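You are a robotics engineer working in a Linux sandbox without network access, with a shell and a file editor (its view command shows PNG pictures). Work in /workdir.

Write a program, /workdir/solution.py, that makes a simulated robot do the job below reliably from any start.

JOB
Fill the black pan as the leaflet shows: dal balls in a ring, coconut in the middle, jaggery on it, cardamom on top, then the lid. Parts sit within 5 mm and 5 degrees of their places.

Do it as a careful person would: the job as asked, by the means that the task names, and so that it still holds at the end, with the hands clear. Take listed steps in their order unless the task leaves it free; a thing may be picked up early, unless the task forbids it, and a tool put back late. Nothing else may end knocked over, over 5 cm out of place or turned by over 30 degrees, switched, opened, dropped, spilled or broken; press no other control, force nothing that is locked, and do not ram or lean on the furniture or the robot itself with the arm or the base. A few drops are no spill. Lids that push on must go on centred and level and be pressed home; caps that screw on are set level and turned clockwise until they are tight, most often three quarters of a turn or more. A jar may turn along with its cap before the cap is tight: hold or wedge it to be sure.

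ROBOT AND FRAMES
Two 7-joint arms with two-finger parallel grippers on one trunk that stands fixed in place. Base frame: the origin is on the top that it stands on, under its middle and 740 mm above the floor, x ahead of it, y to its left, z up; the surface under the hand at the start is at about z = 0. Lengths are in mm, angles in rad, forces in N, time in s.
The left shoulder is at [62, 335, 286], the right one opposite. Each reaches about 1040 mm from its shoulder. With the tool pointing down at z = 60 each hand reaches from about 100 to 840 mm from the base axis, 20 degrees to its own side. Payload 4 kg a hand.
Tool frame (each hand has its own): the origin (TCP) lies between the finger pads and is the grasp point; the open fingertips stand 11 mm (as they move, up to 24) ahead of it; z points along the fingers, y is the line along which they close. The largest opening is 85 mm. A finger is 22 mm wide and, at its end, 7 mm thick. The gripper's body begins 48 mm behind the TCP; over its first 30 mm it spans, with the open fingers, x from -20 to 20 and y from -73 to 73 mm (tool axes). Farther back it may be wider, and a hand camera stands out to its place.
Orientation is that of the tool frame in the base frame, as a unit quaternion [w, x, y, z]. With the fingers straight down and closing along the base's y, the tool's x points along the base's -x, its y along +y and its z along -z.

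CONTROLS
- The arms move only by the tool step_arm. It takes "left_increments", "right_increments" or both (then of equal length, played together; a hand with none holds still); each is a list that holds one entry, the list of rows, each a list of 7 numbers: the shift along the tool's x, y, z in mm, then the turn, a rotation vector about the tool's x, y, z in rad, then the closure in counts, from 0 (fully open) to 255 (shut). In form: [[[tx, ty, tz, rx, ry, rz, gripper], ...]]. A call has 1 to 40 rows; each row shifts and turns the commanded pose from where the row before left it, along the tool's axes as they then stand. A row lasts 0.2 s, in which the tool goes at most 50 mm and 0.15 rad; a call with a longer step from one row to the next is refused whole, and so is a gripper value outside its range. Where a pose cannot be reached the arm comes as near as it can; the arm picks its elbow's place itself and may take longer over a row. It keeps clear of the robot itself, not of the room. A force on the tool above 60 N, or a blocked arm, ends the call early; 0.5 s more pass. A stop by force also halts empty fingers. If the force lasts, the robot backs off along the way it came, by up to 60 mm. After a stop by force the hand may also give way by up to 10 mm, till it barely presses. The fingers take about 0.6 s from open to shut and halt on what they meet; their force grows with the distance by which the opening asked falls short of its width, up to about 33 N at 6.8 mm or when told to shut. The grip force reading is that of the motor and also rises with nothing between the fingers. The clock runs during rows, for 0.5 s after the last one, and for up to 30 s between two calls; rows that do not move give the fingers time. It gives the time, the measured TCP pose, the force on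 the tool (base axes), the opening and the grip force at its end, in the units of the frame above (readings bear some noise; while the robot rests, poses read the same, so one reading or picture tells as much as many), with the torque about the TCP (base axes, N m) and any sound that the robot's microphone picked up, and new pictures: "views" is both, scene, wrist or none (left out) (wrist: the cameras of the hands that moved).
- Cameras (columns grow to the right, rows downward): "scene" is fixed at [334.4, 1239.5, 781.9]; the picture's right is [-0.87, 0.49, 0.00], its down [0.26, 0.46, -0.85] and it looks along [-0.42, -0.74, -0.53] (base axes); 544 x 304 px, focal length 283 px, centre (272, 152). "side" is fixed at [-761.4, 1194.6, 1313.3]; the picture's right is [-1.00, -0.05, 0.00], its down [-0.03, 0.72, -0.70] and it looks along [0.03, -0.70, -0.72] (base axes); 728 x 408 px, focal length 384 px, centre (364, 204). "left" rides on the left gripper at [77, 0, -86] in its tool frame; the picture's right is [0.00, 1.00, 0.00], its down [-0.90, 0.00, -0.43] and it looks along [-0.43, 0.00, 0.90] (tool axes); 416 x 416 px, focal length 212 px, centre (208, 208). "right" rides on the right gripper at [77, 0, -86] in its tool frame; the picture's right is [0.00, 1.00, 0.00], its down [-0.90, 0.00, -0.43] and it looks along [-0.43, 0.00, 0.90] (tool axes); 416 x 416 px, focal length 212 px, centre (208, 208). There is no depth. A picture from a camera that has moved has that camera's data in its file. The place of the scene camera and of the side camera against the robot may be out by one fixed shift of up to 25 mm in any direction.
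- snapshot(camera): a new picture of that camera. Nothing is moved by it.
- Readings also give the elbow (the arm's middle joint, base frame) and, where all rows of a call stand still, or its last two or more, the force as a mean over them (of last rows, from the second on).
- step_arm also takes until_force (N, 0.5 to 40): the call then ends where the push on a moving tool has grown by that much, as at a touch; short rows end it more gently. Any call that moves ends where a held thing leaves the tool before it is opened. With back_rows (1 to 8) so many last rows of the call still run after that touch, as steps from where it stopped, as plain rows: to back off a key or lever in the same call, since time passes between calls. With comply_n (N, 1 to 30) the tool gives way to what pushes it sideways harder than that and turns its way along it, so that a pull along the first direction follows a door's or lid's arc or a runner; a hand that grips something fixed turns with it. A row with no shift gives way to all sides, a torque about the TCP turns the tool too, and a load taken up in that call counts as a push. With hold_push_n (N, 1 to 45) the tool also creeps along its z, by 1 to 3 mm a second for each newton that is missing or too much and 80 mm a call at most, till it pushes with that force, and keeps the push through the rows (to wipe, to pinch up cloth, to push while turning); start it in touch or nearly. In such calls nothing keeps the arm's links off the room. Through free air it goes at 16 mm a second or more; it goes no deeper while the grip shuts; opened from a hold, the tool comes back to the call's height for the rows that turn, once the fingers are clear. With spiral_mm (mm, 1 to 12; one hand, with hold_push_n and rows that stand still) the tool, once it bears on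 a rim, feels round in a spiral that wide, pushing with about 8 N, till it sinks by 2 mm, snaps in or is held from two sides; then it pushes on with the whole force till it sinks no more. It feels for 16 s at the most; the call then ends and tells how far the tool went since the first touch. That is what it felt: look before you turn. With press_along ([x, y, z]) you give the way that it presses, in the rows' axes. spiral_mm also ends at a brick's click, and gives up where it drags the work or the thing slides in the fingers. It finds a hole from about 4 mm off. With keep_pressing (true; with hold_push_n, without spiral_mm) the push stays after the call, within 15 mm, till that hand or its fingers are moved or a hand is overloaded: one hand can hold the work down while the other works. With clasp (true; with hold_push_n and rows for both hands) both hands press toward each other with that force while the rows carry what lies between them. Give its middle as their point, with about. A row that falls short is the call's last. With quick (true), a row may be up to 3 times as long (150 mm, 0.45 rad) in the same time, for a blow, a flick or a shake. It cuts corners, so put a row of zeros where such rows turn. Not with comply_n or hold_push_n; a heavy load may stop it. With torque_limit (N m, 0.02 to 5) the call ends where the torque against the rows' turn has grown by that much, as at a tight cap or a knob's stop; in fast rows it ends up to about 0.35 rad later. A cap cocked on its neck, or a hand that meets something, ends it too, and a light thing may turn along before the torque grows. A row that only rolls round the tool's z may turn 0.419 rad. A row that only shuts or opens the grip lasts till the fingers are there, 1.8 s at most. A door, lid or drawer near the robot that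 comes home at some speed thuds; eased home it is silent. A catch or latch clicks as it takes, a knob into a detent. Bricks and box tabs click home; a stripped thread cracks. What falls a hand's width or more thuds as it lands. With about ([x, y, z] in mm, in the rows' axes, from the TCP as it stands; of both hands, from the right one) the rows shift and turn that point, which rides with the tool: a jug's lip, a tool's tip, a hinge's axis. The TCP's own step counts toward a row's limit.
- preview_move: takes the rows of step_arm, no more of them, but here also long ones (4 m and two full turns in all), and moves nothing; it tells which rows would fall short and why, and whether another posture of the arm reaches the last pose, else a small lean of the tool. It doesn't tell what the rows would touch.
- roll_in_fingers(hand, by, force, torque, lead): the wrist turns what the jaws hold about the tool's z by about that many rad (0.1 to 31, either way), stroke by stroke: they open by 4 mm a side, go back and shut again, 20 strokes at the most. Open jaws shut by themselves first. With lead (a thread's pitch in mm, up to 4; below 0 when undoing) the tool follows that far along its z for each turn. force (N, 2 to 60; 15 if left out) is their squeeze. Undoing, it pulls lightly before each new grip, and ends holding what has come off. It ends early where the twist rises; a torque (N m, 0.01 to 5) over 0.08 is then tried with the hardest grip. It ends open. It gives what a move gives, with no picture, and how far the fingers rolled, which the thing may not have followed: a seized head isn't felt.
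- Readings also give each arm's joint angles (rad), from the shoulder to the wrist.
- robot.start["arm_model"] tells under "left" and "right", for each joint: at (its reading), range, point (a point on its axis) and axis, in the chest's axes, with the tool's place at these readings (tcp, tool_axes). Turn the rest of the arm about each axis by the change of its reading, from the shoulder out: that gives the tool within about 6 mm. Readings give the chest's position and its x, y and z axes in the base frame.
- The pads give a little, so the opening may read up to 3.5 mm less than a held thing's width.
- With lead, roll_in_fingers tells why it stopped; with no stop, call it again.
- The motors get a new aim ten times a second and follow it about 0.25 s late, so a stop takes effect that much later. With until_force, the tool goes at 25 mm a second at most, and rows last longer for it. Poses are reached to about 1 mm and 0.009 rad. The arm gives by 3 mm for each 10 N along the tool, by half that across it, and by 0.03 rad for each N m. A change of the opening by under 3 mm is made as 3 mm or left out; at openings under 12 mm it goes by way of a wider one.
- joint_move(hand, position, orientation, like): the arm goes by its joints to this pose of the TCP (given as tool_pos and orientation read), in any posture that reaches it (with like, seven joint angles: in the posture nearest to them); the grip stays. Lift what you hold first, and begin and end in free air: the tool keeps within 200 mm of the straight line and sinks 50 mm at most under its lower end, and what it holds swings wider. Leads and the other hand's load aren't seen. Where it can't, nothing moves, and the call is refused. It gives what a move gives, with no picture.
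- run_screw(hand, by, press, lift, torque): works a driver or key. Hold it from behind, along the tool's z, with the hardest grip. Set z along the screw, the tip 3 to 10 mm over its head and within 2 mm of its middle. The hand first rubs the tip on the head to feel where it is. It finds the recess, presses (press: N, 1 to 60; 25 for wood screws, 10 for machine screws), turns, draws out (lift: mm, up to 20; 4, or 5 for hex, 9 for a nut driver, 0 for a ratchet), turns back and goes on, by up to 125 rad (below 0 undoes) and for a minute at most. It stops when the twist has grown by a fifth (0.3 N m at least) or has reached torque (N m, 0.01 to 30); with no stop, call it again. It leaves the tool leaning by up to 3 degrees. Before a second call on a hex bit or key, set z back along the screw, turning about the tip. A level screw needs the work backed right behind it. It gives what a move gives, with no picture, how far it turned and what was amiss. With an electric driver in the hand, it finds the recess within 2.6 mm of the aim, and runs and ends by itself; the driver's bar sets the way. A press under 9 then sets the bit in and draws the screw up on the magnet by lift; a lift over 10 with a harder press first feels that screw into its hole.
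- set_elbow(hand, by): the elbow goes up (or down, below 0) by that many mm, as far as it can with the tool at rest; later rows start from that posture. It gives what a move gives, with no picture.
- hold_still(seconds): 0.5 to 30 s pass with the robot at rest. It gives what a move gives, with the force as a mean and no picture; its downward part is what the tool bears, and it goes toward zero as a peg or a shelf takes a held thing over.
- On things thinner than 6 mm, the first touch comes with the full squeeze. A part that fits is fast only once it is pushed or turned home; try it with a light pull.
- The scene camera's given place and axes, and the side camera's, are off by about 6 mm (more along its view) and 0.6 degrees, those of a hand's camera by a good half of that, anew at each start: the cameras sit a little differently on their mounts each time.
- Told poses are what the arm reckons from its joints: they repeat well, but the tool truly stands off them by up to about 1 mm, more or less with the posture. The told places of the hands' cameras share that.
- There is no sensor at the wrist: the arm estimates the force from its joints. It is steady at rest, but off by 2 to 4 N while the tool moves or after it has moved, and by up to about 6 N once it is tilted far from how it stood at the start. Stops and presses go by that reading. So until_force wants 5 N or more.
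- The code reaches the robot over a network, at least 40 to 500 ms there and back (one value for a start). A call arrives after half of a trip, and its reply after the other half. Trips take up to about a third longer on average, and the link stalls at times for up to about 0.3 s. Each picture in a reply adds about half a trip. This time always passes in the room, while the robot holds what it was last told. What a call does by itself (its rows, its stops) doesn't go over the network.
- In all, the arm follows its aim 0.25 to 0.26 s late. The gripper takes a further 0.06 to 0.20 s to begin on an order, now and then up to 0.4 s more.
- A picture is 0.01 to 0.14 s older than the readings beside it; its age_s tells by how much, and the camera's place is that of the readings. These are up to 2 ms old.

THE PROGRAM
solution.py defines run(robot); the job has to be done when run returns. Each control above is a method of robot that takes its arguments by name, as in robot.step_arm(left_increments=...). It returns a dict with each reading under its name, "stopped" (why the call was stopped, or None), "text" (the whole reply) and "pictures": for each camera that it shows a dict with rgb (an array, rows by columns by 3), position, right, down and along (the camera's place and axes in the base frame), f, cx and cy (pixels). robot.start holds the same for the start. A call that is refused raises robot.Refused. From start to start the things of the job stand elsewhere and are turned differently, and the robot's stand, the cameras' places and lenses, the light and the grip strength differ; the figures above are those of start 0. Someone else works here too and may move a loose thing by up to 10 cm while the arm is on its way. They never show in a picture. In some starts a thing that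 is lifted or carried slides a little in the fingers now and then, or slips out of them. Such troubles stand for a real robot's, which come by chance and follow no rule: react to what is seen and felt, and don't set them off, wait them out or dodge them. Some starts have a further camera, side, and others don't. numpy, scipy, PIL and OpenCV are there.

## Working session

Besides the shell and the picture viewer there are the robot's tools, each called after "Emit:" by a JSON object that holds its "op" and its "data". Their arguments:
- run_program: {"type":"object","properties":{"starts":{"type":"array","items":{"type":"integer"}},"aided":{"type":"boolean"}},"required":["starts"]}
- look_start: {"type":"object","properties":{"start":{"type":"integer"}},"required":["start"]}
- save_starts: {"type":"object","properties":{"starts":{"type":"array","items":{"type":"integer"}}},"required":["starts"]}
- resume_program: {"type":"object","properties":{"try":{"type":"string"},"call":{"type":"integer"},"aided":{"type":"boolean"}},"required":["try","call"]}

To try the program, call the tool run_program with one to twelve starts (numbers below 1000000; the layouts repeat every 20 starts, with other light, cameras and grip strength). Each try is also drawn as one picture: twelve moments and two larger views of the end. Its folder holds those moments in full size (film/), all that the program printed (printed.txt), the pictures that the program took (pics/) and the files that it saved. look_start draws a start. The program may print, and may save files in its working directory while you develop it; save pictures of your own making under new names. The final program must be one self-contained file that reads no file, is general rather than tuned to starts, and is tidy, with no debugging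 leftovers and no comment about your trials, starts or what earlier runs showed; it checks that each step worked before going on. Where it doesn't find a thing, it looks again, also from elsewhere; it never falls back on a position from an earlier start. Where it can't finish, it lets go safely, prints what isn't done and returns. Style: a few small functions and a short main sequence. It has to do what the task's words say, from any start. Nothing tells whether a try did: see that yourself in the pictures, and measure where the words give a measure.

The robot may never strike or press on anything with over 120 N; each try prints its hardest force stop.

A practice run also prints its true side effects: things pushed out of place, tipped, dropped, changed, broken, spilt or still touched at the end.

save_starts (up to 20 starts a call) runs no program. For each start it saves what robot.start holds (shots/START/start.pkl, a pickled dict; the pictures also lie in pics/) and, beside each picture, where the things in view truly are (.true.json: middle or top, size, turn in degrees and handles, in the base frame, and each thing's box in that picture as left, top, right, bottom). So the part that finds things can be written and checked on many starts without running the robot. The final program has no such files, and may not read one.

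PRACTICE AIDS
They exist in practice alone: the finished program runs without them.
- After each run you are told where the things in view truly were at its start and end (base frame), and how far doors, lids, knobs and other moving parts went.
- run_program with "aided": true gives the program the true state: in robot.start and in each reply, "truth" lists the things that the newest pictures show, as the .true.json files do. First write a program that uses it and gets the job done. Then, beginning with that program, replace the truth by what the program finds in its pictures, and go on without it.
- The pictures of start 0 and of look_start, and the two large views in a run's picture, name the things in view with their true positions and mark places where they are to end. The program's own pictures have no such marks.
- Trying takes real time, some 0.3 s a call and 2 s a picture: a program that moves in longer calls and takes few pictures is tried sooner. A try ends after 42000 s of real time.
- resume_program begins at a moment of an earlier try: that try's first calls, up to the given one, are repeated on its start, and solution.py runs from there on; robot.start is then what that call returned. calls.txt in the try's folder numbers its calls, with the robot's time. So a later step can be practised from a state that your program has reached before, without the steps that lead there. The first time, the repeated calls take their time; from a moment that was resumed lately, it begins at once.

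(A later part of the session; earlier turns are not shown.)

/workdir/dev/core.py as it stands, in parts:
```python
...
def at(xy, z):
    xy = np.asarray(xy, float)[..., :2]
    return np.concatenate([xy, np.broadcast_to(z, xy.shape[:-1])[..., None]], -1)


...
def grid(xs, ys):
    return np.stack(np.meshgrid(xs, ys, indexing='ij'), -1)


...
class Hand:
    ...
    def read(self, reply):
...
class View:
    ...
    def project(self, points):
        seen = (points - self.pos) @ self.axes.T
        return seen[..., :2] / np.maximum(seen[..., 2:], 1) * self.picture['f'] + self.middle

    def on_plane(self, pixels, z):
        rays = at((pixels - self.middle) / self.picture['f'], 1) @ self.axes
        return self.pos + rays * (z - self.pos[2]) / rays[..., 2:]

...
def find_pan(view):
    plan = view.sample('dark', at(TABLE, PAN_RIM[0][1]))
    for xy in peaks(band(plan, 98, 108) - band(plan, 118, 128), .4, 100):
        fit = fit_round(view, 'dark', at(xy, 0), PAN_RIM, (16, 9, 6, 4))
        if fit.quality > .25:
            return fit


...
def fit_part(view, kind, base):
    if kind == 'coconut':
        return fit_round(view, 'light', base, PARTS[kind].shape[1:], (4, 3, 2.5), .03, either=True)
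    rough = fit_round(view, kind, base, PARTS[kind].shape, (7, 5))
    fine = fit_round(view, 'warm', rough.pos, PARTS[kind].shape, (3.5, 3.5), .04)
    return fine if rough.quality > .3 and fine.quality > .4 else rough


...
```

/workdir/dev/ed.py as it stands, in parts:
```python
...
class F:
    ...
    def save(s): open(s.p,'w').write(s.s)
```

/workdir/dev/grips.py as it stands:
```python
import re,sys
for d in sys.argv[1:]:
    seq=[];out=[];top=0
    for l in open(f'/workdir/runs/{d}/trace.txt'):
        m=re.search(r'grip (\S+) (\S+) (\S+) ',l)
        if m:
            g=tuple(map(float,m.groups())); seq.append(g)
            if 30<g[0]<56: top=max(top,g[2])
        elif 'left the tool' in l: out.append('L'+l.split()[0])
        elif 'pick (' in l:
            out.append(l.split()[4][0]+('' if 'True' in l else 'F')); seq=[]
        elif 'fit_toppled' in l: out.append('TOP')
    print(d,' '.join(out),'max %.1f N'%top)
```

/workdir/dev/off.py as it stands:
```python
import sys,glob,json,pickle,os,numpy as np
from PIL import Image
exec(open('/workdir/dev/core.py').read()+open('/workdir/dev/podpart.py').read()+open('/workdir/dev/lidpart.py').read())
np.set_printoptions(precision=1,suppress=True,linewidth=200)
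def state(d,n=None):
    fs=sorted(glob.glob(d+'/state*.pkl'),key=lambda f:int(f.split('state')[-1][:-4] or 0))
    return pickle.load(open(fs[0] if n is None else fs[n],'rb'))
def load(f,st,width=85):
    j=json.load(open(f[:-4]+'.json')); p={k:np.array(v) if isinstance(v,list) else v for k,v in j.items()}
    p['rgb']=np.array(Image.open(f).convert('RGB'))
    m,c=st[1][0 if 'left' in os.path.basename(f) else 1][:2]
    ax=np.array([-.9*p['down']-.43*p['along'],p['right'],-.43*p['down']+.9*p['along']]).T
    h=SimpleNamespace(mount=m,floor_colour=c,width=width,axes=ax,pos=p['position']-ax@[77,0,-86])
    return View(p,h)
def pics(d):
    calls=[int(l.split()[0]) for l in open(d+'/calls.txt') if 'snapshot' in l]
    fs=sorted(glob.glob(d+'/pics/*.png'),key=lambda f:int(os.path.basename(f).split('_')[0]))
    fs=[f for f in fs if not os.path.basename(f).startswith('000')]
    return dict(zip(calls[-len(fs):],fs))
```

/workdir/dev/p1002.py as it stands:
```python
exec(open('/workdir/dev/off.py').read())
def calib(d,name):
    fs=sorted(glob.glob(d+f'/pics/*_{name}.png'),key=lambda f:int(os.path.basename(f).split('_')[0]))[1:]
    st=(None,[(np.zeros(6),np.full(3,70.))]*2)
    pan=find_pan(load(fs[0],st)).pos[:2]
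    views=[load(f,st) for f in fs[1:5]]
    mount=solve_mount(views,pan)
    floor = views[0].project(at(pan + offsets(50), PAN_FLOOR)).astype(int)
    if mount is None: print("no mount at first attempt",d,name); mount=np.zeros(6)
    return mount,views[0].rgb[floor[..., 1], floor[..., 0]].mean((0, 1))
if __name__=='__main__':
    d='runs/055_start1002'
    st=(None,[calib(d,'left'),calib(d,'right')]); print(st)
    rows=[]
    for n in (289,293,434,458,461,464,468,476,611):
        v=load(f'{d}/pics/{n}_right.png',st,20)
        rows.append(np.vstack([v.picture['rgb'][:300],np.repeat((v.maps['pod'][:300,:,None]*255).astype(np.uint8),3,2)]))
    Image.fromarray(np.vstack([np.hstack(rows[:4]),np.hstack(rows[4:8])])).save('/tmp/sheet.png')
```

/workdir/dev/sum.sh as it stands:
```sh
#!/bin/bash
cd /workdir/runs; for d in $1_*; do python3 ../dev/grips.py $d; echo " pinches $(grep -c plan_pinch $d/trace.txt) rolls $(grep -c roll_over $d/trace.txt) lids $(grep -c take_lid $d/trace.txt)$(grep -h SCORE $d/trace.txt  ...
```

Emit:
{"op": "run_program", "data": {"starts": [1002,1010,201,203,205,207,209,211,213,215,217,219], "aided": true}}

```text
start 1002: the program ran to its end; ended at 627 s after 326 calls; force stops 0; side effects: none; picture: runs/056_start1002/film.png
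truly, at the start (base frame, mm): black puran pan middle [402.0, 64.0, 25.0], turned -91.0 degrees; dal ball middle [283.0, -160.0, 21.0], turned 90.0 degrees; dal ball middle [283.0, -235.0, 21.0], turned 140.0 degrees; dal ball middle [358.0, -160.0, 21.0], turned -170.0 degrees; dal ball middle [358.0, -235.0, 21.0], turned -120.0 degrees; dal ball middle [433.0, -160.0, 21.0], turned -70.0 degrees; dal ball middle [433.0, -235.0, 21.0], turned -20.0 degrees; coconut cake middle [423.0, -335.0, 14.0], turned 90.0 degrees; jaggery block middle [336.0, -312.0, 15.0], turned 90.0 degrees; large cardamom middle [334.0, -381.0, 8.0], turned 141.0 degrees; glass lid middle [360.0, 319.0, 34.0], turned -91.0 degrees; puran leaflet middle [640.0, -104.0, 133.0], turned -91.0 degrees; ingredient tray middle [358.0, -260.0, 9.0], turned -90.0 degrees; orange t-shirt middle [378.0, -568.0, 36.0], its own corners (two of the hem, then the upper outer ends) [[373.0, -489.0, 5.0], [381.0, -561.0, 5.0], [279.0, -617.0, 5.0], [454.0, -513.0, 5.0]], the middle of its top edge [355.0, -652.0, 9.0], 21% lying open; washing basket middle [368.0, -565.0, 40.0], turned -180.0 degrees
truly, at the end (base frame, mm): black puran pan middle [402.0, 64.0, 25.0], turned -91.0 degrees; dal ball middle [306.0, 66.0, 22.0], turned 60.0 degrees; dal ball middle [304.0, -6.0, 22.0], turned -161.0 degrees; dal ball middle [368.0, 99.0, 22.0], turned 145.0 degrees; dal ball middle [425.0, -5.0, 22.0], turned -106.0 degrees; dal ball middle [427.0, 60.0, 22.0], turned -47.0 degrees; dal ball middle [367.0, -38.0, 22.0], turned -81.0 degrees; coconut cake middle [366.0, 31.0, 15.0], turned 100.0 degrees; jaggery block middle [366.0, 29.0, 36.0], turned 136.0 degrees; glass lid middle [367.0, 28.0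, 76.0], turned -91.0 degrees; orange t-shirt middle [378.0, -568.0, 36.0], its own corners (two of the hem, then the upper outer ends) [[373.0, -489.0, 5.0], [381.0, -561.0, 5.0], [279.0, -617.0, 5.0], [454.0, -513.0, 5.0]], the middle of its top edge [355.0, -652.0, 9.0], 21% lying open; washing basket middle [368.0, -565.0, 40.0], turned -180.0 degrees; red napkin middle [393.0, 579.0, 15.0], its own corners [[360.0, 550.0, 1.0], [303.0, 609.0, 7.0], [362.0, 640.0, 3.0], [485.0, 483.0, 1.0]], 33% lying open; ingredient tray middle [358.0, -260.0, 9.0], turned -90.0 degrees

start 1010: the program ran to its end; ended at 996 s after 533 calls; force stops 0; side effects: none; picture: runs/056_start1010/film.png
truly, at the start (base frame, mm): black puran pan middle [411.0, 124.0, 25.0], turned -90.0 degrees; dal ball middle [283.0, -110.0, 21.0], turned 90.0 degrees; dal ball middle [283.0, -185.0, 21.0], turned 140.0 degrees; dal ball middle [358.0, -110.0, 21.0], turned -170.0 degrees; dal ball middle [358.0, -185.0, 21.0], turned -120.0 degrees; dal ball middle [433.0, -110.0, 21.0], turned -70.0 degrees; dal ball middle [433.0, -185.0, 21.0], turned -20.0 degrees; coconut cake middle [423.0, -285.0, 14.0], turned 90.0 degrees; jaggery block middle [336.0, -262.0, 15.0], turned 90.0 degrees; large cardamom middle [267.0, -347.0, 8.0], turned -90.0 degrees; glass lid middle [366.0, 379.0, 34.0], turned -90.0 degrees; ingredient tray middle [358.0, -210.0, 9.0], turned -90.0 degrees; puran leaflet middle [651.0, -41.0, 133.0], turned -90.0 degrees; orange t-shirt middle [378.0, -518.0, 36.0], its own corners (two of the hem, then the upper outer ends) [[373.0, -439.0, 5.0], [381.0, -511.0, 5.0], [279.0, -567.0, 5.0], [454.0, -463.0, 5.0]], the middle of its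 top edge [355.0, -602.0, 9.0], 21% lying open; washing basket middle [368.0, -515.0, 40.0], turned -180.0 degrees
truly, at the end (base frame, mm): black puran pan middle [384.0, 175.0, 25.0], turned -89.0 degrees; dal ball middle [409.0, 174.0, 22.0], turned 121.0 degrees; dal ball middle [289.0, 102.0, 22.0], turned -151.0 degrees; dal ball middle [348.0, 210.0, 22.0], turned 158.0 degrees; dal ball middle [351.0, 69.0, 22.0], turned -172.0 degrees; dal ball middle [289.0, 173.0, 22.0], turned -105.0 degrees; dal ball middle [408.0, 106.0, 22.0], turned -21.0 degrees; coconut cake middle [347.0, 139.0, 15.0], turned 140.0 degrees; jaggery block middle [349.0, 140.0, 36.0], turned 134.0 degrees; glass lid middle [350.0, 138.0, 76.0], turned -90.0 degrees; orange t-shirt middle [378.0, -518.0, 36.0], its own corners (two of the hem, then the upper outer ends) [[373.0, -439.0, 5.0], [381.0, -511.0, 5.0], [279.0, -567.0, 5.0], [454.0, -463.0, 5.0]], the middle of its top edge [355.0, -602.0, 9.0], 21% lying open; washing basket middle [368.0, -515.0, 40.0], turned -180.0 degrees; red napkin middle [393.0, 629.0, 15.0], its own corners [[360.0, 600.0, 1.0], [303.0, 659.0, 7.0], [362.0, 690.0, 3.0], [485.0, 533.0, 1.0]], 33% lying open; ingredient tray middle [358.0, -210.0, 9.0], turned -90.0 degrees

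start 201: the program ran to its end; ended at 775 s after 383 calls; force stops 0; side effects: none; picture: runs/056_start201/film.png
truly, at the start (base frame, mm): black puran pan middle [405.0, 175.0, 25.0], turned -90.0 degrees; dal ball middle [283.0, -60.0, 21.0], turned 90.0 degrees; dal ball middle [283.0, -135.0, 21.0], turned 140.0 degrees; dal ball middle [358.0, -60.0, 21.0], turned -170.0 degrees; dal ball middle [358.0, -135.0, 21.0], turned -120.0 degrees; dal ball middle [433.0, -60.0, 21.0], turned -70.0 degrees; dal ball middle [433.0, -135.0, 21.0], turned -20.0 degrees; coconut cake middle [423.0, -235.0, 14.0], turned 90.0 degrees; jaggery block middle [336.0, -212.0, 15.0], turned 90.0 degrees; large cardamom middle [475.0, -248.0, 16.0], turned 98.0 degrees; glass lid middle [360.0, 430.0, 34.0], turned -90.0 degrees; puran leaflet middle [645.0, 11.0, 133.0], turned -90.0 degrees; ingredient tray middle [358.0, -160.0, 9.0], turned -90.0 degrees; orange t-shirt middle [377.0, -468.0, 36.0], its own corners (two of the hem, then the upper outer ends) [[373.0, -389.0, 5.0], [381.0, -461.0, 5.0], [279.0, -517.0, 5.0], [454.0, -413.0, 5.0]], the middle of its top edge [355.0, -552.0, 9.0], 21% lying open; washing basket middle [368.0, -465.0, 40.0], turned 180.0 degrees
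truly, at the end (base frame, mm): black puran pan middle [405.0, 175.0, 25.0], turned -90.0 degrees; dal ball middle [430.0, 175.0, 22.0], turned 123.0 degrees; dal ball middle [310.0, 106.0, 22.0], turned -171.0 degrees; dal ball middle [309.0, 177.0, 22.0], turned -158.0 degrees; dal ball middle [430.0, 108.0, 22.0], turned -113.0 degrees; dal ball middle [370.0, 211.0, 22.0], turned -156.0 degrees; dal ball middle [371.0, 73.0, 22.0], turned -75.0 degrees; coconut cake middle [370.0, 142.0, 15.0], turned 39.0 degrees; jaggery block middle [367.0, 143.0, 36.0], turned 125.0 degrees; glass lid middle [373.0, 139.0, 76.0], turned -90.0 degrees; orange t-shirt middle [377.0, -468.0, 36.0], its own corners (two of the hem, then the upper outer ends) [[373.0, -389.0, 5.0], [381.0, -461.0, 5.0], [279.0, -517.0, 5.0], [454.0, -413.0, 5.0]], the middle of its top edge [355.0, -552.0, 9.0], 21% lying open; washing basket middle [368.0, -465.0, 40.0], turned 180.0 degrees; red napkin middle [393.0, 679.0, 15.0], its own corners [[360.0, 649.0, 1.0], [303.0, 709.0, 7.0], [362.0, 740.0, 3.0], [485.0, 583.0, 1.0]], 33% lying open; ingredient tray middle [358.0, -160.0, 9.0], turned -90.0 degrees

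start 203: the program ran to its end; ended at 730 s after 398 calls; force stops 0; side effects: none; picture: runs/056_start203/film.png
truly, at the start (base frame, mm): black puran pan middle [403.0, 66.0, 25.0], turned -92.0 degrees; dal ball middle [280.0, -162.0, 21.0], turned 90.0 degrees; dal ball middle [280.0, -237.0, 21.0], turned 140.0 degrees; dal ball middle [355.0, -162.0, 21.0], turned -170.0 degrees; dal ball middle [355.0, -237.0, 21.0], turned -120.0 degrees; dal ball middle [430.0, -161.0, 21.0], turned -70.0 degrees; dal ball middle [430.0, -236.0, 21.0], turned -20.0 degrees; coconut cake middle [421.0, -336.0, 14.0], turned 90.0 degrees; jaggery block middle [334.0, -314.0, 15.0], turned 90.0 degrees; large cardamom middle [318.0, -393.0, 8.0], turned -108.0 degrees; glass lid middle [366.0, 323.0, 34.0], turned -92.0 degrees; puran leaflet middle [637.0, -106.0, 133.0], turned -92.0 degrees; ingredient tray middle [355.0, -262.0, 9.0], turned -90.0 degrees; orange t-shirt middle [377.0, -568.0, 36.0], its own corners (two of the hem, then the upper outer ends) [[373.0, -489.0, 5.0], [381.0, -561.0, 5.0], [279.0, -617.0, 5.0], [454.0, -513.0, 5.0]], the middle of its top edge [355.0, -652.0, 9.0], 21% lying open; washing basket middle [368.0, -565.0, 40.0], turned 180.0 degrees
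truly, at the end (base frame, mm): black puran pan middle [403.0, 66.0, 25.0], turned -92.0 degrees; dal ball middle [309.0, 70.0, 22.0], turned 61.0 degrees; dal ball middle [367.0, -35.0, 22.0], turned 80.0 degrees; dal ball middle [370.0, 104.0, 22.0], turned 145.0 degrees; dal ball middle [308.0, 1.0, 22.0], turned 37.0 degrees; dal ball middle [427.0, 64.0, 22.0], turned -46.0 degrees; dal ball middle [425.0, -3.0, 22.0], turned -16.0 degrees; coconut cake middle [368.0, 32.0, 15.0], turned 129.0 degrees; jaggery block middle [366.0, 32.0, 36.0], turned 137.0 degrees; glass lid middle [368.0, 32.0, 76.0], turned -92.0 degrees; orange t-shirt middle [377.0, -568.0, 36.0], its own corners (two of the hem, then the upper outer ends) [[373.0, -489.0, 5.0], [381.0, -561.0, 5.0], [279.0, -617.0, 5.0], [454.0, -513.0, 5.0]], the middle of its top edge [355.0, -652.0, 9.0], 21% lying open; washing basket middle [368.0, -565.0, 40.0], turned 180.0 degrees; red napkin middle [393.0, 579.0, 15.0], its own corners [[360.0, 549.0, 1.0], [303.0, 609.0, 7.0], [362.0, 640.0, 3.0], [485.0, 483.0, 1.0]], 33% lying open; ingredient tray middle [355.0, -262.0, 9.0], turned -90.0 degrees

start 205: the program ran to its end; ended at 742 s after 405 calls; force stops 0; side effects: none; picture: runs/056_start205/film.png
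truly, at the start (base frame, mm): black puran pan middle [408.0, 79.0, 25.0], turned -91.0 degrees; dal ball middle [275.0, -176.0, 21.0], turned 94.0 degrees; dal ball middle [279.0, -251.0, 21.0], turned 144.0 degrees; dal ball middle [349.0, -172.0, 21.0], turned -166.0 degrees; dal ball middle [354.0, -246.0, 21.0], turned -116.0 degrees; dal ball middle [424.0, -167.0, 21.0], turned -66.0 degrees; dal ball middle [429.0, -242.0, 21.0], turned -16.0 degrees; coconut cake middle [425.0, -342.0, 14.0], turned 94.0 degrees; jaggery block middle [337.0, -325.0, 15.0], turned 94.0 degrees; large cardamom middle [286.0, -313.0, 8.0], turned -144.0 degrees; glass lid middle [366.0, 335.0, 34.0], turned -91.0 degrees; ingredient tray middle [356.0, -271.0, 9.0], turned -86.0 degrees; puran leaflet middle [646.0, -88.0, 133.0], turned -91.0 degrees; orange t-shirt middle [378.0, -568.0, 36.0], its own corners (two of the hem, then the upper outer ends) [[373.0, -489.0, 5.0], [381.0, -561.0, 5.0], [279.0, -617.0, 5.0], [454.0, -513.0, 5.0]], the middle of its top edge [355.0, -652.0, 9.0], 21% lying open; washing basket middle [368.0, -565.0, 40.0], turned -180.0 degrees
truly, at the end (base frame, mm): black puran pan middle [408.0, 79.0, 25.0], turned -91.0 degrees; dal ball middle [313.0, 79.0, 22.0], turned 67.0 degrees; dal ball middle [432.0, 11.0, 22.0], turned 137.0 degrees; dal ball middle [374.0, 114.0, 22.0], turned 151.0 degrees; dal ball middle [373.0, -25.0, 22.0], turned -148.0 degrees; dal ball middle [435.0, 77.0, 22.0], turned -41.0 degrees; dal ball middle [314.0, 10.0, 22.0], turned 34.0 degrees; coconut cake middle [373.0, 44.0, 15.0], turned 176.0 degrees; jaggery block middle [372.0, 45.0, 36.0], turned 142.0 degrees; glass lid middle [374.0, 43.0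, 76.0], turned -90.0 degrees; orange t-shirt middle [378.0, -568.0, 36.0], its own corners (two of the hem, then the upper outer ends) [[373.0, -489.0, 5.0], [381.0, -561.0, 5.0], [279.0, -617.0, 5.0], [454.0, -513.0, 5.0]], the middle of its top edge [355.0, -652.0, 9.0], 21% lying open; washing basket middle [368.0, -565.0, 40.0], turned -180.0 degrees; red napkin middle [393.0, 579.0, 15.0], its own corners [[360.0, 550.0, 1.0], [303.0, 609.0, 7.0], [362.0, 640.0, 3.0], [485.0, 483.0, 1.0]], 33% lying open; ingredient tray middle [356.0, -272.0, 9.0], turned -87.0 degrees

start 207: the program ran to its end; ended at 825 s after 440 calls; force stops 0; side effects: none; picture: runs/056_start207/film.png
truly, at the start (base frame, mm): black puran pan middle [403.0, 100.0, 25.0], turned -89.0 degrees; dal ball middle [283.0, -160.0, 21.0], turned 90.0 degrees; dal ball middle [283.0, -235.0, 21.0], turned 140.0 degrees; dal ball middle [358.0, -160.0, 21.0], turned -170.0 degrees; dal ball middle [358.0, -235.0, 21.0], turned -120.0 degrees; dal ball middle [433.0, -160.0, 21.0], turned -70.0 degrees; dal ball middle [433.0, -235.0, 21.0], turned -20.0 degrees; coconut cake middle [423.0, -335.0, 14.0], turned 90.0 degrees; jaggery block middle [336.0, -312.0, 15.0], turned 90.0 degrees; large cardamom middle [304.0, -389.0, 8.0], turned 127.0 degrees; glass lid middle [354.0, 355.0, 34.0], turned -89.0 degrees; ingredient tray middle [358.0, -260.0, 9.0], turned -90.0 degrees; puran leaflet middle [645.0, -61.0, 133.0], turned -89.0 degrees; orange t-shirt middle [378.0, -568.0, 36.0], its own corners (two of the hem, then the upper outer ends) [[373.0, -489.0, 5.0], [381.0, -561.0, 5.0], [279.0, -617.0, 5.0], [454.0, -513.0, 5.0]], the middle of its top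 edge [355.0, -652.0, 9.0], 21% lying open; washing basket middle [368.0, -565.0, 40.0], turned -180.0 degrees
truly, at the end (base frame, mm): black puran pan middle [403.0, 100.0, 25.0], turned -89.0 degrees; dal ball middle [428.0, 99.0, 22.0], turned 112.0 degrees; dal ball middle [307.0, 98.0, 22.0], turned 117.0 degrees; dal ball middle [369.0, 133.0, 22.0], turned 147.0 degrees; dal ball middle [311.0, 29.0, 22.0], turned -43.0 degrees; dal ball middle [429.0, 32.0, 22.0], turned -63.0 degrees; dal ball middle [371.0, -2.0, 22.0], turned -69.0 degrees; coconut cake middle [370.0, 64.0, 15.0], turned 82.0 degrees; jaggery block middle [369.0, 65.0, 36.0], turned 139.0 degrees; glass lid middle [371.0, 63.0, 76.0], turned -89.0 degrees; orange t-shirt middle [378.0, -568.0, 36.0], its own corners (two of the hem, then the upper outer ends) [[373.0, -489.0, 5.0], [381.0, -561.0, 5.0], [279.0, -617.0, 5.0], [454.0, -513.0, 5.0]], the middle of its top edge [355.0, -652.0, 9.0], 21% lying open; washing basket middle [368.0, -565.0, 40.0], turned -180.0 degrees; red napkin middle [393.0, 579.0, 15.0], its own corners [[360.0, 550.0, 1.0], [303.0, 609.0, 7.0], [362.0, 640.0, 3.0], [485.0, 483.0, 1.0]], 33% lying open; ingredient tray middle [356.0, -258.0, 9.0], turned -91.0 degrees

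start 209: the program ran to its end; ended at 757 s after 401 calls; force stops 0; side effects: none; picture: runs/056_start209/film.png
truly, at the start (base frame, mm): black puran pan middle [407.0, 41.0, 25.0], turned -94.0 degrees; dal ball middle [284.0, -212.0, 21.0], turned 85.0 degrees; dal ball middle [277.0, -286.0, 21.0], turned 135.0 degrees; dal ball middle [358.0, -218.0, 21.0], turned -175.0 degrees; dal ball middle [352.0, -293.0, 21.0], turned -125.0 degrees; dal ball middle [433.0, -225.0, 21.0], turned -75.0 degrees; dal ball middle [426.0, -300.0, 21.0], turned -25.0 degrees; coconut cake middle [408.0, -398.0, 14.0], turned 85.0 degrees; jaggery block middle [323.0, -368.0, 15.0], turned 85.0 degrees; large cardamom middle [357.0, -446.0, 8.0], turned 86.0 degrees; glass lid middle [381.0, 299.0, 34.0], turned -94.0 degrees; ingredient tray middle [349.0, -318.0, 9.0], turned -95.0 degrees; puran leaflet middle [634.0, -141.0, 133.0], turned -94.0 degrees; orange t-shirt middle [378.0, -618.0, 36.0], its own corners (two of the hem, then the upper outer ends) [[373.0, -539.0, 5.0], [381.0, -611.0, 5.0], [279.0, -667.0, 5.0], [454.0, -563.0, 5.0]], the middle of its top edge [355.0, -702.0, 9.0], 21% lying open; washing basket middle [368.0, -615.0, 40.0], turned -180.0 degrees
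truly, at the end (base frame, mm): black puran pan middle [407.0, 41.0, 25.0], turned -94.0 degrees; dal ball middle [433.0, 37.0, 22.0], turned 113.0 degrees; dal ball middle [426.0, -30.0, 22.0], turned 139.0 degrees; dal ball middle [375.0, 78.0, 22.0], turned 148.0 degrees; dal ball middle [309.0, -21.0, 22.0], turned 29.0 degrees; dal ball middle [313.0, 47.0, 22.0], turned -94.0 degrees; dal ball middle [365.0, -60.0, 22.0], turned -88.0 degrees; coconut cake middle [370.0, 8.0, 15.0], turned 173.0 degrees; jaggery block middle [369.0, 9.0, 36.0], turned 141.0 degrees; glass lid middle [371.0, 8.0, 76.0], turned -93.0 degrees; orange t-shirt middle [377.0, -622.0, 36.0], its own corners (two of the hem, then the upper outer ends) [[373.0, -543.0, 5.0], [381.0, -615.0, 5.0], [279.0, -672.0, 5.0], [454.0, -567.0, 5.0]], the middle of its top edge [355.0, -706.0, 9.0], 20% lying open; washing basket middle [368.0, -619.0, 40.0], turned -180.0 degrees; red napkin middle [393.0, 529.0, 15.0], its own corners [[360.0, 500.0, 1.0], [303.0, 559.0, 7.0], [362.0, 590.0, 3.0], [485.0, 433.0, 1.0]], 33% lying open; ingredient tray middle [351.0, -318.0, 9.0], turned -95.0 degrees

start 211: the program ran to its end; ended at 818 s after 383 calls; force stops 0; side effects: none; picture: runs/056_start211/film.png
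truly, at the start (base frame, mm): black puran pan middle [356.0, 151.0, 25.0], turned -93.0 degrees; dal ball middle [214.0, -114.0, 21.0], turned 96.0 degrees; dal ball middle [222.0, -189.0, 21.0], turned 146.0 degrees; dal ball middle [289.0, -107.0, 21.0], turned -164.0 degrees; dal ball middle [297.0, -181.0, 21.0], turned -114.0 degrees; dal ball middle [364.0, -99.0, 21.0], turned -64.0 degrees; dal ball middle [371.0, -174.0, 21.0], turned -14.0 degrees; coconut cake middle [371.0, -274.0, 14.0], turned 96.0 degrees; jaggery block middle [282.0, -260.0, 15.0], turned 96.0 degrees; large cardamom middle [400.0, -322.0, 8.0], turned 94.0 degrees; glass lid middle [323.0, 408.0, 34.0], turned -93.0 degrees; puran leaflet middle [588.0, -24.0, 133.0], turned -93.0 degrees; ingredient tray middle [299.0, -206.0, 9.0], turned -84.0 degrees; orange t-shirt middle [328.0, -518.0, 36.0], its own corners (two of the hem, then the upper outer ends) [[323.0, -439.0, 5.0], [331.0, -511.0, 5.0], [229.0, -567.0, 5.0], [404.0, -463.0, 5.0]], the middle of its top edge [305.0, -602.0, 9.0], 21% lying open; washing basket middle [318.0, -515.0, 40.0], turned -180.0 degrees
truly, at the end (base frame, mm): black puran pan middle [356.0, 151.0, 25.0], turned -93.0 degrees; dal ball middle [377.0, 80.0, 22.0], turned 78.0 degrees; dal ball middle [316.0, 47.0, 22.0], turned 41.0 degrees; dal ball middle [322.0, 187.0, 22.0], turned 155.0 degrees; dal ball middle [258.0, 86.0, 22.0], turned -32.0 degrees; dal ball middle [381.0, 149.0, 22.0], turned -34.0 degrees; dal ball middle [260.0, 156.0, 22.0], turned -42.0 degrees; coconut cake middle [320.0, 118.0, 15.0], turned 135.0 degrees; jaggery block middle [318.0, 118.0, 36.0], turned 138.0 degrees; glass lid middle [321.0, 116.0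, 76.0], turned -92.0 degrees; orange t-shirt middle [328.0, -518.0, 36.0], its own corners (two of the hem, then the upper outer ends) [[323.0, -439.0, 5.0], [331.0, -511.0, 5.0], [229.0, -567.0, 5.0], [404.0, -463.0, 5.0]], the middle of its top edge [305.0, -602.0, 9.0], 21% lying open; washing basket middle [318.0, -515.0, 40.0], turned -180.0 degrees; red napkin middle [343.0, 629.0, 15.0], its own corners [[310.0, 600.0, 1.0], [253.0, 659.0, 7.0], [312.0, 690.0, 3.0], [435.0, 533.0, 1.0]], 33% lying open; ingredient tray middle [299.0, -206.0, 9.0], turned -84.0 degrees

start 213: the program ran to its end; ended at 1060 s after 531 calls; force stops 0; side effects: none; picture: runs/056_start213/film.png
truly, at the start (base frame, mm): black puran pan middle [408.0, -7.0, 25.0], turned -92.0 degrees; dal ball middle [283.0, -260.0, 21.0], turned 90.0 degrees; dal ball middle [283.0, -335.0, 21.0], turned 140.0 degrees; dal ball middle [358.0, -260.0, 21.0], turned -170.0 degrees; dal ball middle [358.0, -335.0, 21.0], turned -120.0 degrees; dal ball middle [433.0, -260.0, 21.0], turned -70.0 degrees; dal ball middle [433.0, -335.0, 21.0], turned -20.0 degrees; coconut cake middle [423.0, -435.0, 14.0], turned 90.0 degrees; jaggery block middle [336.0, -412.0, 15.0], turned 90.0 degrees; large cardamom middle [250.0, -525.0, 4.0], turned 100.0 degrees; glass lid middle [373.0, 250.0, 34.0], turned -92.0 degrees; orange t-shirt middle [378.0, -668.0, 36.0], its own corners (two of the hem, then the upper outer ends) [[373.0, -589.0, 5.0], [381.0, -661.0, 5.0], [279.0, -717.0, 5.0], [454.0, -613.0, 5.0]], the middle of its top edge [355.0, -752.0, 9.0], 21% lying open; washing basket middle [368.0, -665.0, 40.0], turned -180.0 degrees; puran leaflet middle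 [641.0, -181.0, 133.0], turned -92.0 degrees; ingredient tray middle [358.0, -360.0, 9.0], turned -90.0 degrees
truly, at the end (base frame, mm): black puran pan middle [408.0, -7.0, 25.0], turned -92.0 degrees; dal ball middle [311.0, -3.0, 22.0], turned 96.0 degrees; dal ball middle [429.0, -76.0, 22.0], turned 138.0 degrees; dal ball middle [374.0, 28.0, 22.0], turned 156.0 degrees; dal ball middle [370.0, -109.0, 22.0], turned -144.0 degrees; dal ball middle [432.0, -9.0, 22.0], turned -20.0 degrees; dal ball middle [310.0, -73.0, 22.0], turned 28.0 degrees; coconut cake middle [371.0, -41.0, 15.0], turned 149.0 degrees; jaggery block middle [370.0, -40.0, 36.0], turned 149.0 degrees; glass lid middle [370.0, -38.0, 76.0], turned -94.0 degrees; orange t-shirt middle [378.0, -668.0, 36.0], its own corners (two of the hem, then the upper outer ends) [[373.0, -589.0, 5.0], [381.0, -661.0, 5.0], [279.0, -717.0, 5.0], [454.0, -613.0, 5.0]], the middle of its top edge [355.0, -752.0, 9.0], 21% lying open; washing basket middle [368.0, -665.0, 40.0], turned -180.0 degrees; red napkin middle [393.0, 479.0, 15.0], its own corners [[360.0, 450.0, 1.0], [303.0, 509.0, 7.0], [362.0, 540.0, 3.0], [485.0, 383.0, 1.0]], 33% lying open; ingredient tray middle [362.0, -367.0, 9.0], turned -89.0 degrees

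start 215: the program ran to its end; ended at 665 s after 362 calls; force stops 0; side effects: none; picture: runs/056_start215/film.png
truly, at the start (base frame, mm): black puran pan middle [404.0, 90.0, 25.0], turned -91.0 degrees; dal ball middle [283.0, -160.0, 21.0], turned 90.0 degrees; dal ball middle [283.0, -235.0, 21.0], turned 140.0 degrees; dal ball middle [358.0, -160.0, 21.0], turned -170.0 degrees; dal ball middle [358.0, -235.0, 21.0], turned -120.0 degrees; dal ball middle [433.0, -160.0, 21.0], turned -70.0 degrees; dal ball middle [433.0, -235.0, 21.0], turned -20.0 degrees; coconut cake middle [423.0, -335.0, 14.0], turned 90.0 degrees; jaggery block middle [336.0, -312.0, 15.0], turned 90.0 degrees; large cardamom middle [341.0, -385.0, 8.0], turned 83.0 degrees; glass lid middle [364.0, 346.0, 34.0], turned -91.0 degrees; ingredient tray middle [358.0, -260.0, 9.0], turned -90.0 degrees; puran leaflet middle [641.0, -79.0, 133.0], turned -91.0 degrees; orange t-shirt middle [377.0, -568.0, 36.0], its own corners (two of the hem, then the upper outer ends) [[373.0, -489.0, 5.0], [381.0, -561.0, 5.0], [279.0, -617.0, 5.0], [454.0, -513.0, 5.0]], the middle of its top edge [355.0, -652.0, 9.0], 21% lying open; washing basket middle [368.0, -565.0, 40.0], turned 180.0 degrees
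truly, at the end (base frame, mm): black puran pan middle [404.0, 90.0, 25.0], turned -91.0 degrees; dal ball middle [369.0, 124.0, 22.0], turned -2.0 degrees; dal ball middle [308.0, 21.0, 22.0], turned 171.0 degrees; dal ball middle [308.0, 90.0, 22.0], turned -150.0 degrees; dal ball middle [367.0, -14.0, 22.0], turned -161.0 degrees; dal ball middle [428.0, 88.0, 22.0], turned -46.0 degrees; dal ball middle [428.0, 20.0, 22.0], turned -8.0 degrees; coconut cake middle [368.0, 55.0, 15.0], turned 101.0 degrees; jaggery block middle [367.0, 55.0, 36.0], turned 139.0 degrees; glass lid middle [369.0, 54.0, 76.0], turned -91.0 degrees; orange t-shirt middle [377.0, -568.0, 36.0], its own corners (two of the hem, then the upper outer ends) [[373.0, -489.0, 5.0], [381.0, -561.0, 5.0], [279.0, -617.0, 5.0], [454.0, -513.0, 5.0]], the middle of its top edge [355.0, -652.0, 9.0], 21% lying open; washing basket middle [368.0, -565.0, 40.0], turned 180.0 degrees; red napkin middle [393.0, 579.0, 15.0], its own corners [[360.0, 549.0, 1.0], [303.0, 609.0, 7.0], [362.0, 640.0, 3.0], [485.0, 483.0, 1.0]], 33% lying open; ingredient tray middle [358.0, -260.0, 9.0], turned -90.0 degrees

start 217: the program ran to its end; ended at 697 s after 395 calls; force stops 0; side effects: none; picture: runs/056_start217/film.png
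truly, at the start (base frame, mm): black puran pan middle [402.0, 123.0, 25.0], turned -93.0 degrees; dal ball middle [283.0, -110.0, 21.0], turned 90.0 degrees; dal ball middle [283.0, -185.0, 21.0], turned 140.0 degrees; dal ball middle [358.0, -110.0, 21.0], turned -170.0 degrees; dal ball middle [358.0, -185.0, 21.0], turned -120.0 degrees; dal ball middle [433.0, -110.0, 21.0], turned -70.0 degrees; dal ball middle [433.0, -185.0, 21.0], turned -20.0 degrees; coconut cake middle [423.0, -285.0, 14.0], turned 90.0 degrees; jaggery block middle [336.0, -262.0, 15.0], turned 90.0 degrees; glass lid middle [371.0, 380.0, 34.0], turned -93.0 degrees; puran leaflet middle [633.0, -54.0, 133.0], turned -93.0 degrees; ingredient tray middle [358.0, -210.0, 9.0], turned -90.0 degrees; orange t-shirt middle [377.0, -518.0, 36.0], its own corners (two of the hem, then the upper outer ends) [[373.0, -439.0, 5.0], [381.0, -511.0, 5.0], [279.0, -567.0, 5.0], [454.0, -463.0, 5.0]], the middle of its top edge [355.0, -602.0, 9.0], 21% lying open; washing basket middle [368.0, -515.0, 40.0], turned 180.0 degrees
truly, at the end (base frame, mm): black puran pan middle [402.0, 123.0, 25.0], turned -93.0 degrees; dal ball middle [427.0, 122.0, 22.0], turned 116.0 degrees; dal ball middle [304.0, 58.0, 22.0], turned -155.0 degrees; dal ball middle [368.0, 158.0, 22.0], turned 152.0 degrees; dal ball middle [360.0, 20.0, 22.0], turned -176.0 degrees; dal ball middle [307.0, 126.0, 22.0], turned -88.0 degrees; dal ball middle [424.0, 51.0, 22.0], turned -15.0 degrees; coconut cake middle [364.0, 90.0, 15.0], turned 75.0 degrees; jaggery block middle [363.0, 89.0, 36.0], turned 130.0 degrees; glass lid middle [365.0, 89.0, 76.0], turned -93.0 degrees; orange t-shirt middle [377.0, -518.0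, 36.0], its own corners (two of the hem, then the upper outer ends) [[373.0, -439.0, 5.0], [381.0, -511.0, 5.0], [279.0, -567.0, 5.0], [454.0, -463.0, 5.0]], the middle of its top edge [355.0, -602.0, 9.0], 21% lying open; washing basket middle [368.0, -515.0, 40.0], turned 180.0 degrees; red napkin middle [393.0, 629.0, 15.0], its own corners [[360.0, 599.0, 1.0], [303.0, 659.0, 7.0], [362.0, 690.0, 3.0], [485.0, 533.0, 1.0]], 33% lying open; ingredient tray middle [358.0, -213.0, 9.0], turned -90.0 degrees

start 219: the program ran to its end; ended at 625 s after 348 calls; force stops 0; side effects: none; picture: runs/056_start219/film.png
truly, at the start (base frame, mm): black puran pan middle [403.0, 85.0, 25.0], turned -90.0 degrees; dal ball middle [278.0, -155.0, 21.0], turned 92.0 degrees; dal ball middle [281.0, -230.0, 21.0], turned 142.0 degrees; dal ball middle [353.0, -152.0, 21.0], turned -168.0 degrees; dal ball middle [356.0, -227.0, 21.0], turned -118.0 degrees; dal ball middle [428.0, -149.0, 21.0], turned -68.0 degrees; dal ball middle [430.0, -224.0, 21.0], turned -18.0 degrees; coconut cake middle [424.0, -325.0, 14.0], turned 92.0 degrees; jaggery block middle [337.0, -305.0, 15.0], turned 92.0 degrees; large cardamom middle [452.0, -374.0, 8.0], turned -176.0 degrees; glass lid middle [358.0, 340.0, 34.0], turned -90.0 degrees; puran leaflet middle [643.0, -80.0, 133.0], turned -90.0 degrees; ingredient tray middle [357.0, -252.0, 9.0], turned -88.0 degrees; orange t-shirt middle [378.0, -568.0, 36.0], its own corners (two of the hem, then the upper outer ends) [[373.0, -489.0, 5.0], [381.0, -561.0, 5.0], [279.0, -617.0, 5.0], [454.0, -513.0, 5.0]], the middle of its top edge [355.0, -652.0, 9.0], 21% lying open; washing basket middle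 [368.0, -565.0, 40.0], turned -180.0 degrees
truly, at the end (base frame, mm): black puran pan middle [403.0, 85.0, 25.0], turned -90.0 degrees; dal ball middle [309.0, 84.0, 22.0], turned 62.0 degrees; dal ball middle [427.0, 14.0, 22.0], turned 141.0 degrees; dal ball middle [369.0, 119.0, 22.0], turned 147.0 degrees; dal ball middle [368.0, -20.0, 22.0], turned -161.0 degrees; dal ball middle [427.0, 83.0, 22.0], turned -45.0 degrees; dal ball middle [307.0, 14.0, 22.0], turned 40.0 degrees; coconut cake middle [367.0, 51.0, 15.0], turned 132.0 degrees; jaggery block middle [366.0, 51.0, 36.0], turned 139.0 degrees; glass lid middle [369.0, 49.0, 76.0], turned -90.0 degrees; orange t-shirt middle [378.0, -568.0, 36.0], its own corners (two of the hem, then the upper outer ends) [[373.0, -489.0, 5.0], [381.0, -561.0, 5.0], [279.0, -617.0, 5.0], [454.0, -513.0, 5.0]], the middle of its top edge [355.0, -652.0, 9.0], 21% lying open; washing basket middle [368.0, -565.0, 40.0], turned -180.0 degrees; red napkin middle [393.0, 579.0, 15.0], its own corners [[360.0, 550.0, 1.0], [303.0, 609.0, 7.0], [362.0, 640.0, 3.0], [485.0, 483.0, 1.0]], 33% lying open; ingredient tray middle [356.0, -252.0, 9.0], turned -88.0 degrees
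```

```bash
cd /workdir; dev/sum.sh 056; cat runs/056_*/printed.txt
```

```text
056_start1002 b b b b b b c j max 2.0 N
 pinches 1 rolls 0 lids 1 balls 3.1 0.6 1.5 3.0 2.3 1.1 | coc 1.4 | jag 0.7 | car 1.7 y1 | lid 1.7 y0
056_start1010 L89 b L114 b b L171 b b b L254 b L281 c j L349 max 1.8 N
 pinches 4 rolls 1 lids 1 balls 1.0 1.7 0.3 2.4 1.4 2.0 | coc 2.6 | jag 0.9 | car 0.6 y0 | lid 1.4 y-1
056_start201 b b b b b b cF c j max 2.1 N
 pinches 2 rolls 0 lids 1 balls 0.6 2.0 2.8 0.6 2.2 2.5 | coc 2.0 | jag 4.2 | car 1.4 y0 | lid 3.2 y0
056_start203 b L91 b L119 L122 L125 b bF b b L223 b c j max 2.1 N
 pinches 2 rolls 0 lids 1 balls 1.0 2.9 1.4 2.4 3.1 1.4 | coc 1.2 | jag 0.8 | car 2.2 y0 | lid 1.2 y0
10  ELBOW OUT [ 150.8 -546.1  636. ]
056_start205 b L102 b b b b b c j max 2.5 N
 pinches 2 rolls 0 lids 1 balls 2.5 0.6 1.2 2.3 1.9 2.0 | coc 0.9 | jag 0.6 | car 1.7 y0 | lid 2.3 y1
056_start207 L70 b b bF L133 b L157 b b L216 b L245 L248 c j max 2.4 N
 pinches 4 rolls 0 lids 1 balls 1.0 1.6 1.3 1.5 2.9 1.1 | coc 1.4 | jag 0.7 | car 1.7 y0 | lid 2.8 y0
056_start209 b b L125 b bF b b b c j max 2.8 N
 pinches 3 rolls 0 lids 1 balls 2.2 0.8 0.6 1.6 0.4 0.8 | coc 0.6 | jag 0.8 | car 1.6 y0 | lid 1.5 y1
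056_start211 b b bF b b b b c j max 2.1 N
 pinches 3 rolls 0 lids 1 balls 0.4 0.9 1.5 0.6 2.0 0.3 | coc 0.8 | jag 1.2 | car 2.0 y1 | lid 2.6 y1
056_start213 b b b b b b c j L319 L408 max 2.1 N
 pinches 7 rolls 2 lids 1 balls 1.0 0.3 2.6 0.9 0.9 1.9 | coc 0.8 | jag 2.0 | car 2.9 y0 | lid 3.3 y-2
056_start215 L71 b b L119 L122 b bF L158 b b b L230 c j max 2.1 N
 pinches 1 rolls 0 lids 1 balls 1.3 0.8 1.7 1.2 0.7 0.5 | coc 0.7 | jag 1.5 | car 2.1 y0 | lid 1.7 y0
11  ELBOW OUT [ 152.  -547.   634.1]
056_start217 b b b b b b L226 c j max 2.0 N
 pinches 3 rolls 0 lids 1 balls 0.9 1.1 1.5 0.6 1.9 1.6 | coc 1.2 | jag 2.4 | car 0.9 y0 | lid 0.9 y0
056_start219 b b b b b b c j max 2.3 N
 pinches 1 rolls 0 lids 1 balls 1.7 1.0 0.9 1.9 1.0 1.7 | coc 1.4 | jag 2.2 | car 3.0 y0 | lid 1.4 y0
```

```bash
cd /workdir; grep -v " grip" runs/056_start201/trace.txt | tail -42 | cut -c1-190
```

```text
233  pick (R T coconut [ 423.9 -233.7    4.2] 0) -> False
236     pan [370.2 141.4] 45.13 off [ 0.6  1.4  1.9  0.2  2.1  1.6 99.  99. ] 
240  choose_part (R T 6) -> [ 434.  -165.6    4.2]
248  pick (R T coconut [ 434.  -165.6    4.2] 1) -> True
256  put (R T 6 [ 434.  -165.6    4.2]) -> None
259     pan [370.  141.5] 45.10 off [ 0.5  1.3  1.6  0.3  2.1  1.5  1.3 99. ] 
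263  choose_part (R T 7) -> [ 337.3 -211.8    4.2]
273  pick (R T jaggery [ 337.3 -211.8    4.2] 0) -> True
278  put (R T 7 [ 337.3 -211.8    4.2]) -> None
281     pan [370.2 141.7] 45.12 off [0.6 1.4 1.8 0.2 2.1 1.6 1.5 1.9] 
287    elbow r 0.42 0.42
289   pod_from_above (R T [ 467.6 -247.8    4.2]) -> <pos=[ 469.  -248.3    4.2] axis=0.03>
289      truth ([466.0, -249.0, 10.0], 95.0, 26)
289  locate_pod (R T) -> <pos=[ 469.  -248.3    4.2] axis=0.03>
289  plan_pinch () -> <hand=R tips=[ 461.  -248.3    3.4] pos=[ 461.  -248.3   27.4] yaw=-3.14 tilt=[0. 0.] opening=17.01 square=False gap=2.40 cost=11.04>
303  set_aside (R T 24.20) -> [398.6 -51.4   4.2]
306     pan [370.3 141.5] 45.09 off [0.6 1.4 1.9 0.3 1.9 1.5 1.5 1.8] 
307    elbow r -0.39 -0.18
310   pod_from_above (R T [398.2 -41.    4.2]) -> <pos=[398.7 -42.4   4.2] axis=-1.41>
310      truth ([398.0, -43.0, 8.0], -171.0, 0)
310  locate_pod (R T) -> <pos=[398.7 -42.4   4.2] axis=-1.41>
310  plan_pinch () -> <hand=R tips=[398.7 -42.4   3.4] pos=[398.7 -42.4  27.4] yaw=-1.41 tilt=[0. 0.] opening=17.00 square=True gap=13.31 cost=0.07>
320   elbow r -0.54 -0.38
324   elbow l -0.46 -0.46
326   elbow l -0.75 -0.39
328   elbow l -0.45 -0.33
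336   elbow r -0.43 -0.26
337  ridge_side (R T) -> 0
344  put_pod (R T [-0.  0.]) -> True
347     pan [370.1 141.4] 45.15 off [0.6 1.4 1.9 0.2 2.1 1.7 1.5 1.8] 
350   pod_from_above (R T [380.  136.3   4.9]) -> <pos=[372.5 142.2  46.9] axis=0.00>
350      truth ([371.0, 141.0, 51.0], -90.0, 0)
350  locate_pod (R T) -> <pos=[372.5 142.2  46.9] axis=0.00>
358   locate_lid (L T [370.1 431.4]) -> <pos=[358.7 431.2  11.9] tilt=[0. 0.] quality=0.97>
365   take_lid (L T <pos=[358.7 431.2  11.9] tilt=[0. 0.] quality=0.97>) -> True
371    STOP 5 (left hand): the force on the tool changed by as much as was asked; 
372    STOP 1 (left hand): the force on the tool changed by as much as was asked; 
372    short L [372.2 142.  111.6] [-0.  -0.1  2.3] {'until_force': 6}
372   set_lid (L T None) -> None
381   locate_lid (L T [372.2 141.9 113.9]) -> <pos=[372.5 141.   52.8] tilt=[-0. -0.] quality=0.93>
381  cover (L T) -> True
SCORE balls 0.6 2.0 2.8 0.6 2.2 2.5 z22 t0 | coc 2.0 z15 t0 | jag 4.2 z36 t0 | car 1.4 z51 t0 y0 | lid 3.2 z76 t0 y0
```

```bash
cd /workdir; for r in 049 054 056; do grep -h SCORE runs/${r}_*/trace.txt; done | python3 -c "
import sys,re,numpy as np
B=[];C=[];J=[];P=[];L=[]
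for l in sys.stdin:
    B+=list(map(float,l.split()[2:8]))
    for k,a in (('coc',C),('jag',J),('car',P),('lid',L)):
        m=re.search(k+r' ([\d.]+)',l)
        if m: a.append(float(m.group(1)))
for n,a in zip('BCJPL',(B,C,J,P,L)): print(n,len(a),np.round(np.mean(a),2),np.sort(a)[-8:])
"
```

```text
B 204 1.41 [3.  3.  3.1 3.1 3.1 3.2 3.2 3.5]
C 34 1.41 [2.  2.2 2.2 2.2 2.4 2.6 2.8 3. ]
J 34 7.01 [  2.2   2.2   2.2   2.4   2.7   2.8   4.2 186.5]
P 34 13.72 [  2.2   2.4   2.8   2.9   3.    3.2   3.6 410.8]
L 34 10.27 [  2.7   2.8   3.    3.    3.1   3.2   3.3 290.5]
```

```bash
cd /workdir; cat > /tmp/c.py <<'EOF'
__name__='x'
exec(open('/workdir/dev/p1002.py').read())
d='runs/056_start201'
st=state(d,-1); t=st[0]
print(t.pan,[(k,p[:2]-t.pan) for k,p in t.in_pan if k!='ball'])
P=pics(d); ks=[k for k in P if 340<k<356]; print(ks)
ims=[]
for k in ks:
    v=load(P[k],st,15)
    if 'right' not in P[k]: continue
    f=find_pan(v); j=fit_part(v,'jaggery',at(t.pan,24.9)); print(k,f and f.pos,j.pos,j.quality,j.grown)
    G=at(t.pan+grid(np.arange(-40,40,.2),np.arange(-40,40,.2)),45.9)
    im=cv2.remap(v.picture['rgb'],v.project(G).astype(np.float32),None,cv2.INTER_CUBIC)
    for p in v.on_plane(v.project(j.points),45.9): cv2.circle(im,tuple(((p[:2]-t.pan+40)*5).astype(int)[::-1].tolist()),1,(0,255,255))
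    cv2.drawMarker(im,(200,200),(255,255,255)); ims.append(im)
Image.fromarray(np.hstack(ims)).save('/tmp/sheet.png')
EOF
python3 /tmp/c.py
```

```text
[370.1 141.4] [('coconut', array([0.7, 1.3])), ('jaggery', array([-1.4,  1.2]))]
[341, 347, 350, 355]
341 [370.1 141.5   0. ] [368.5 144.3  24.9] 0.5216913352604647 -0.5838177128295619
347 [370.1 141.4   0. ] [368.7 142.6  24.9] 0.7584938711982809 -0.3235921596537562
350 [368.5 140.4   0. ] [367.8 143.6  24.9] 0.9570138080833481 0.017680317469546042
```

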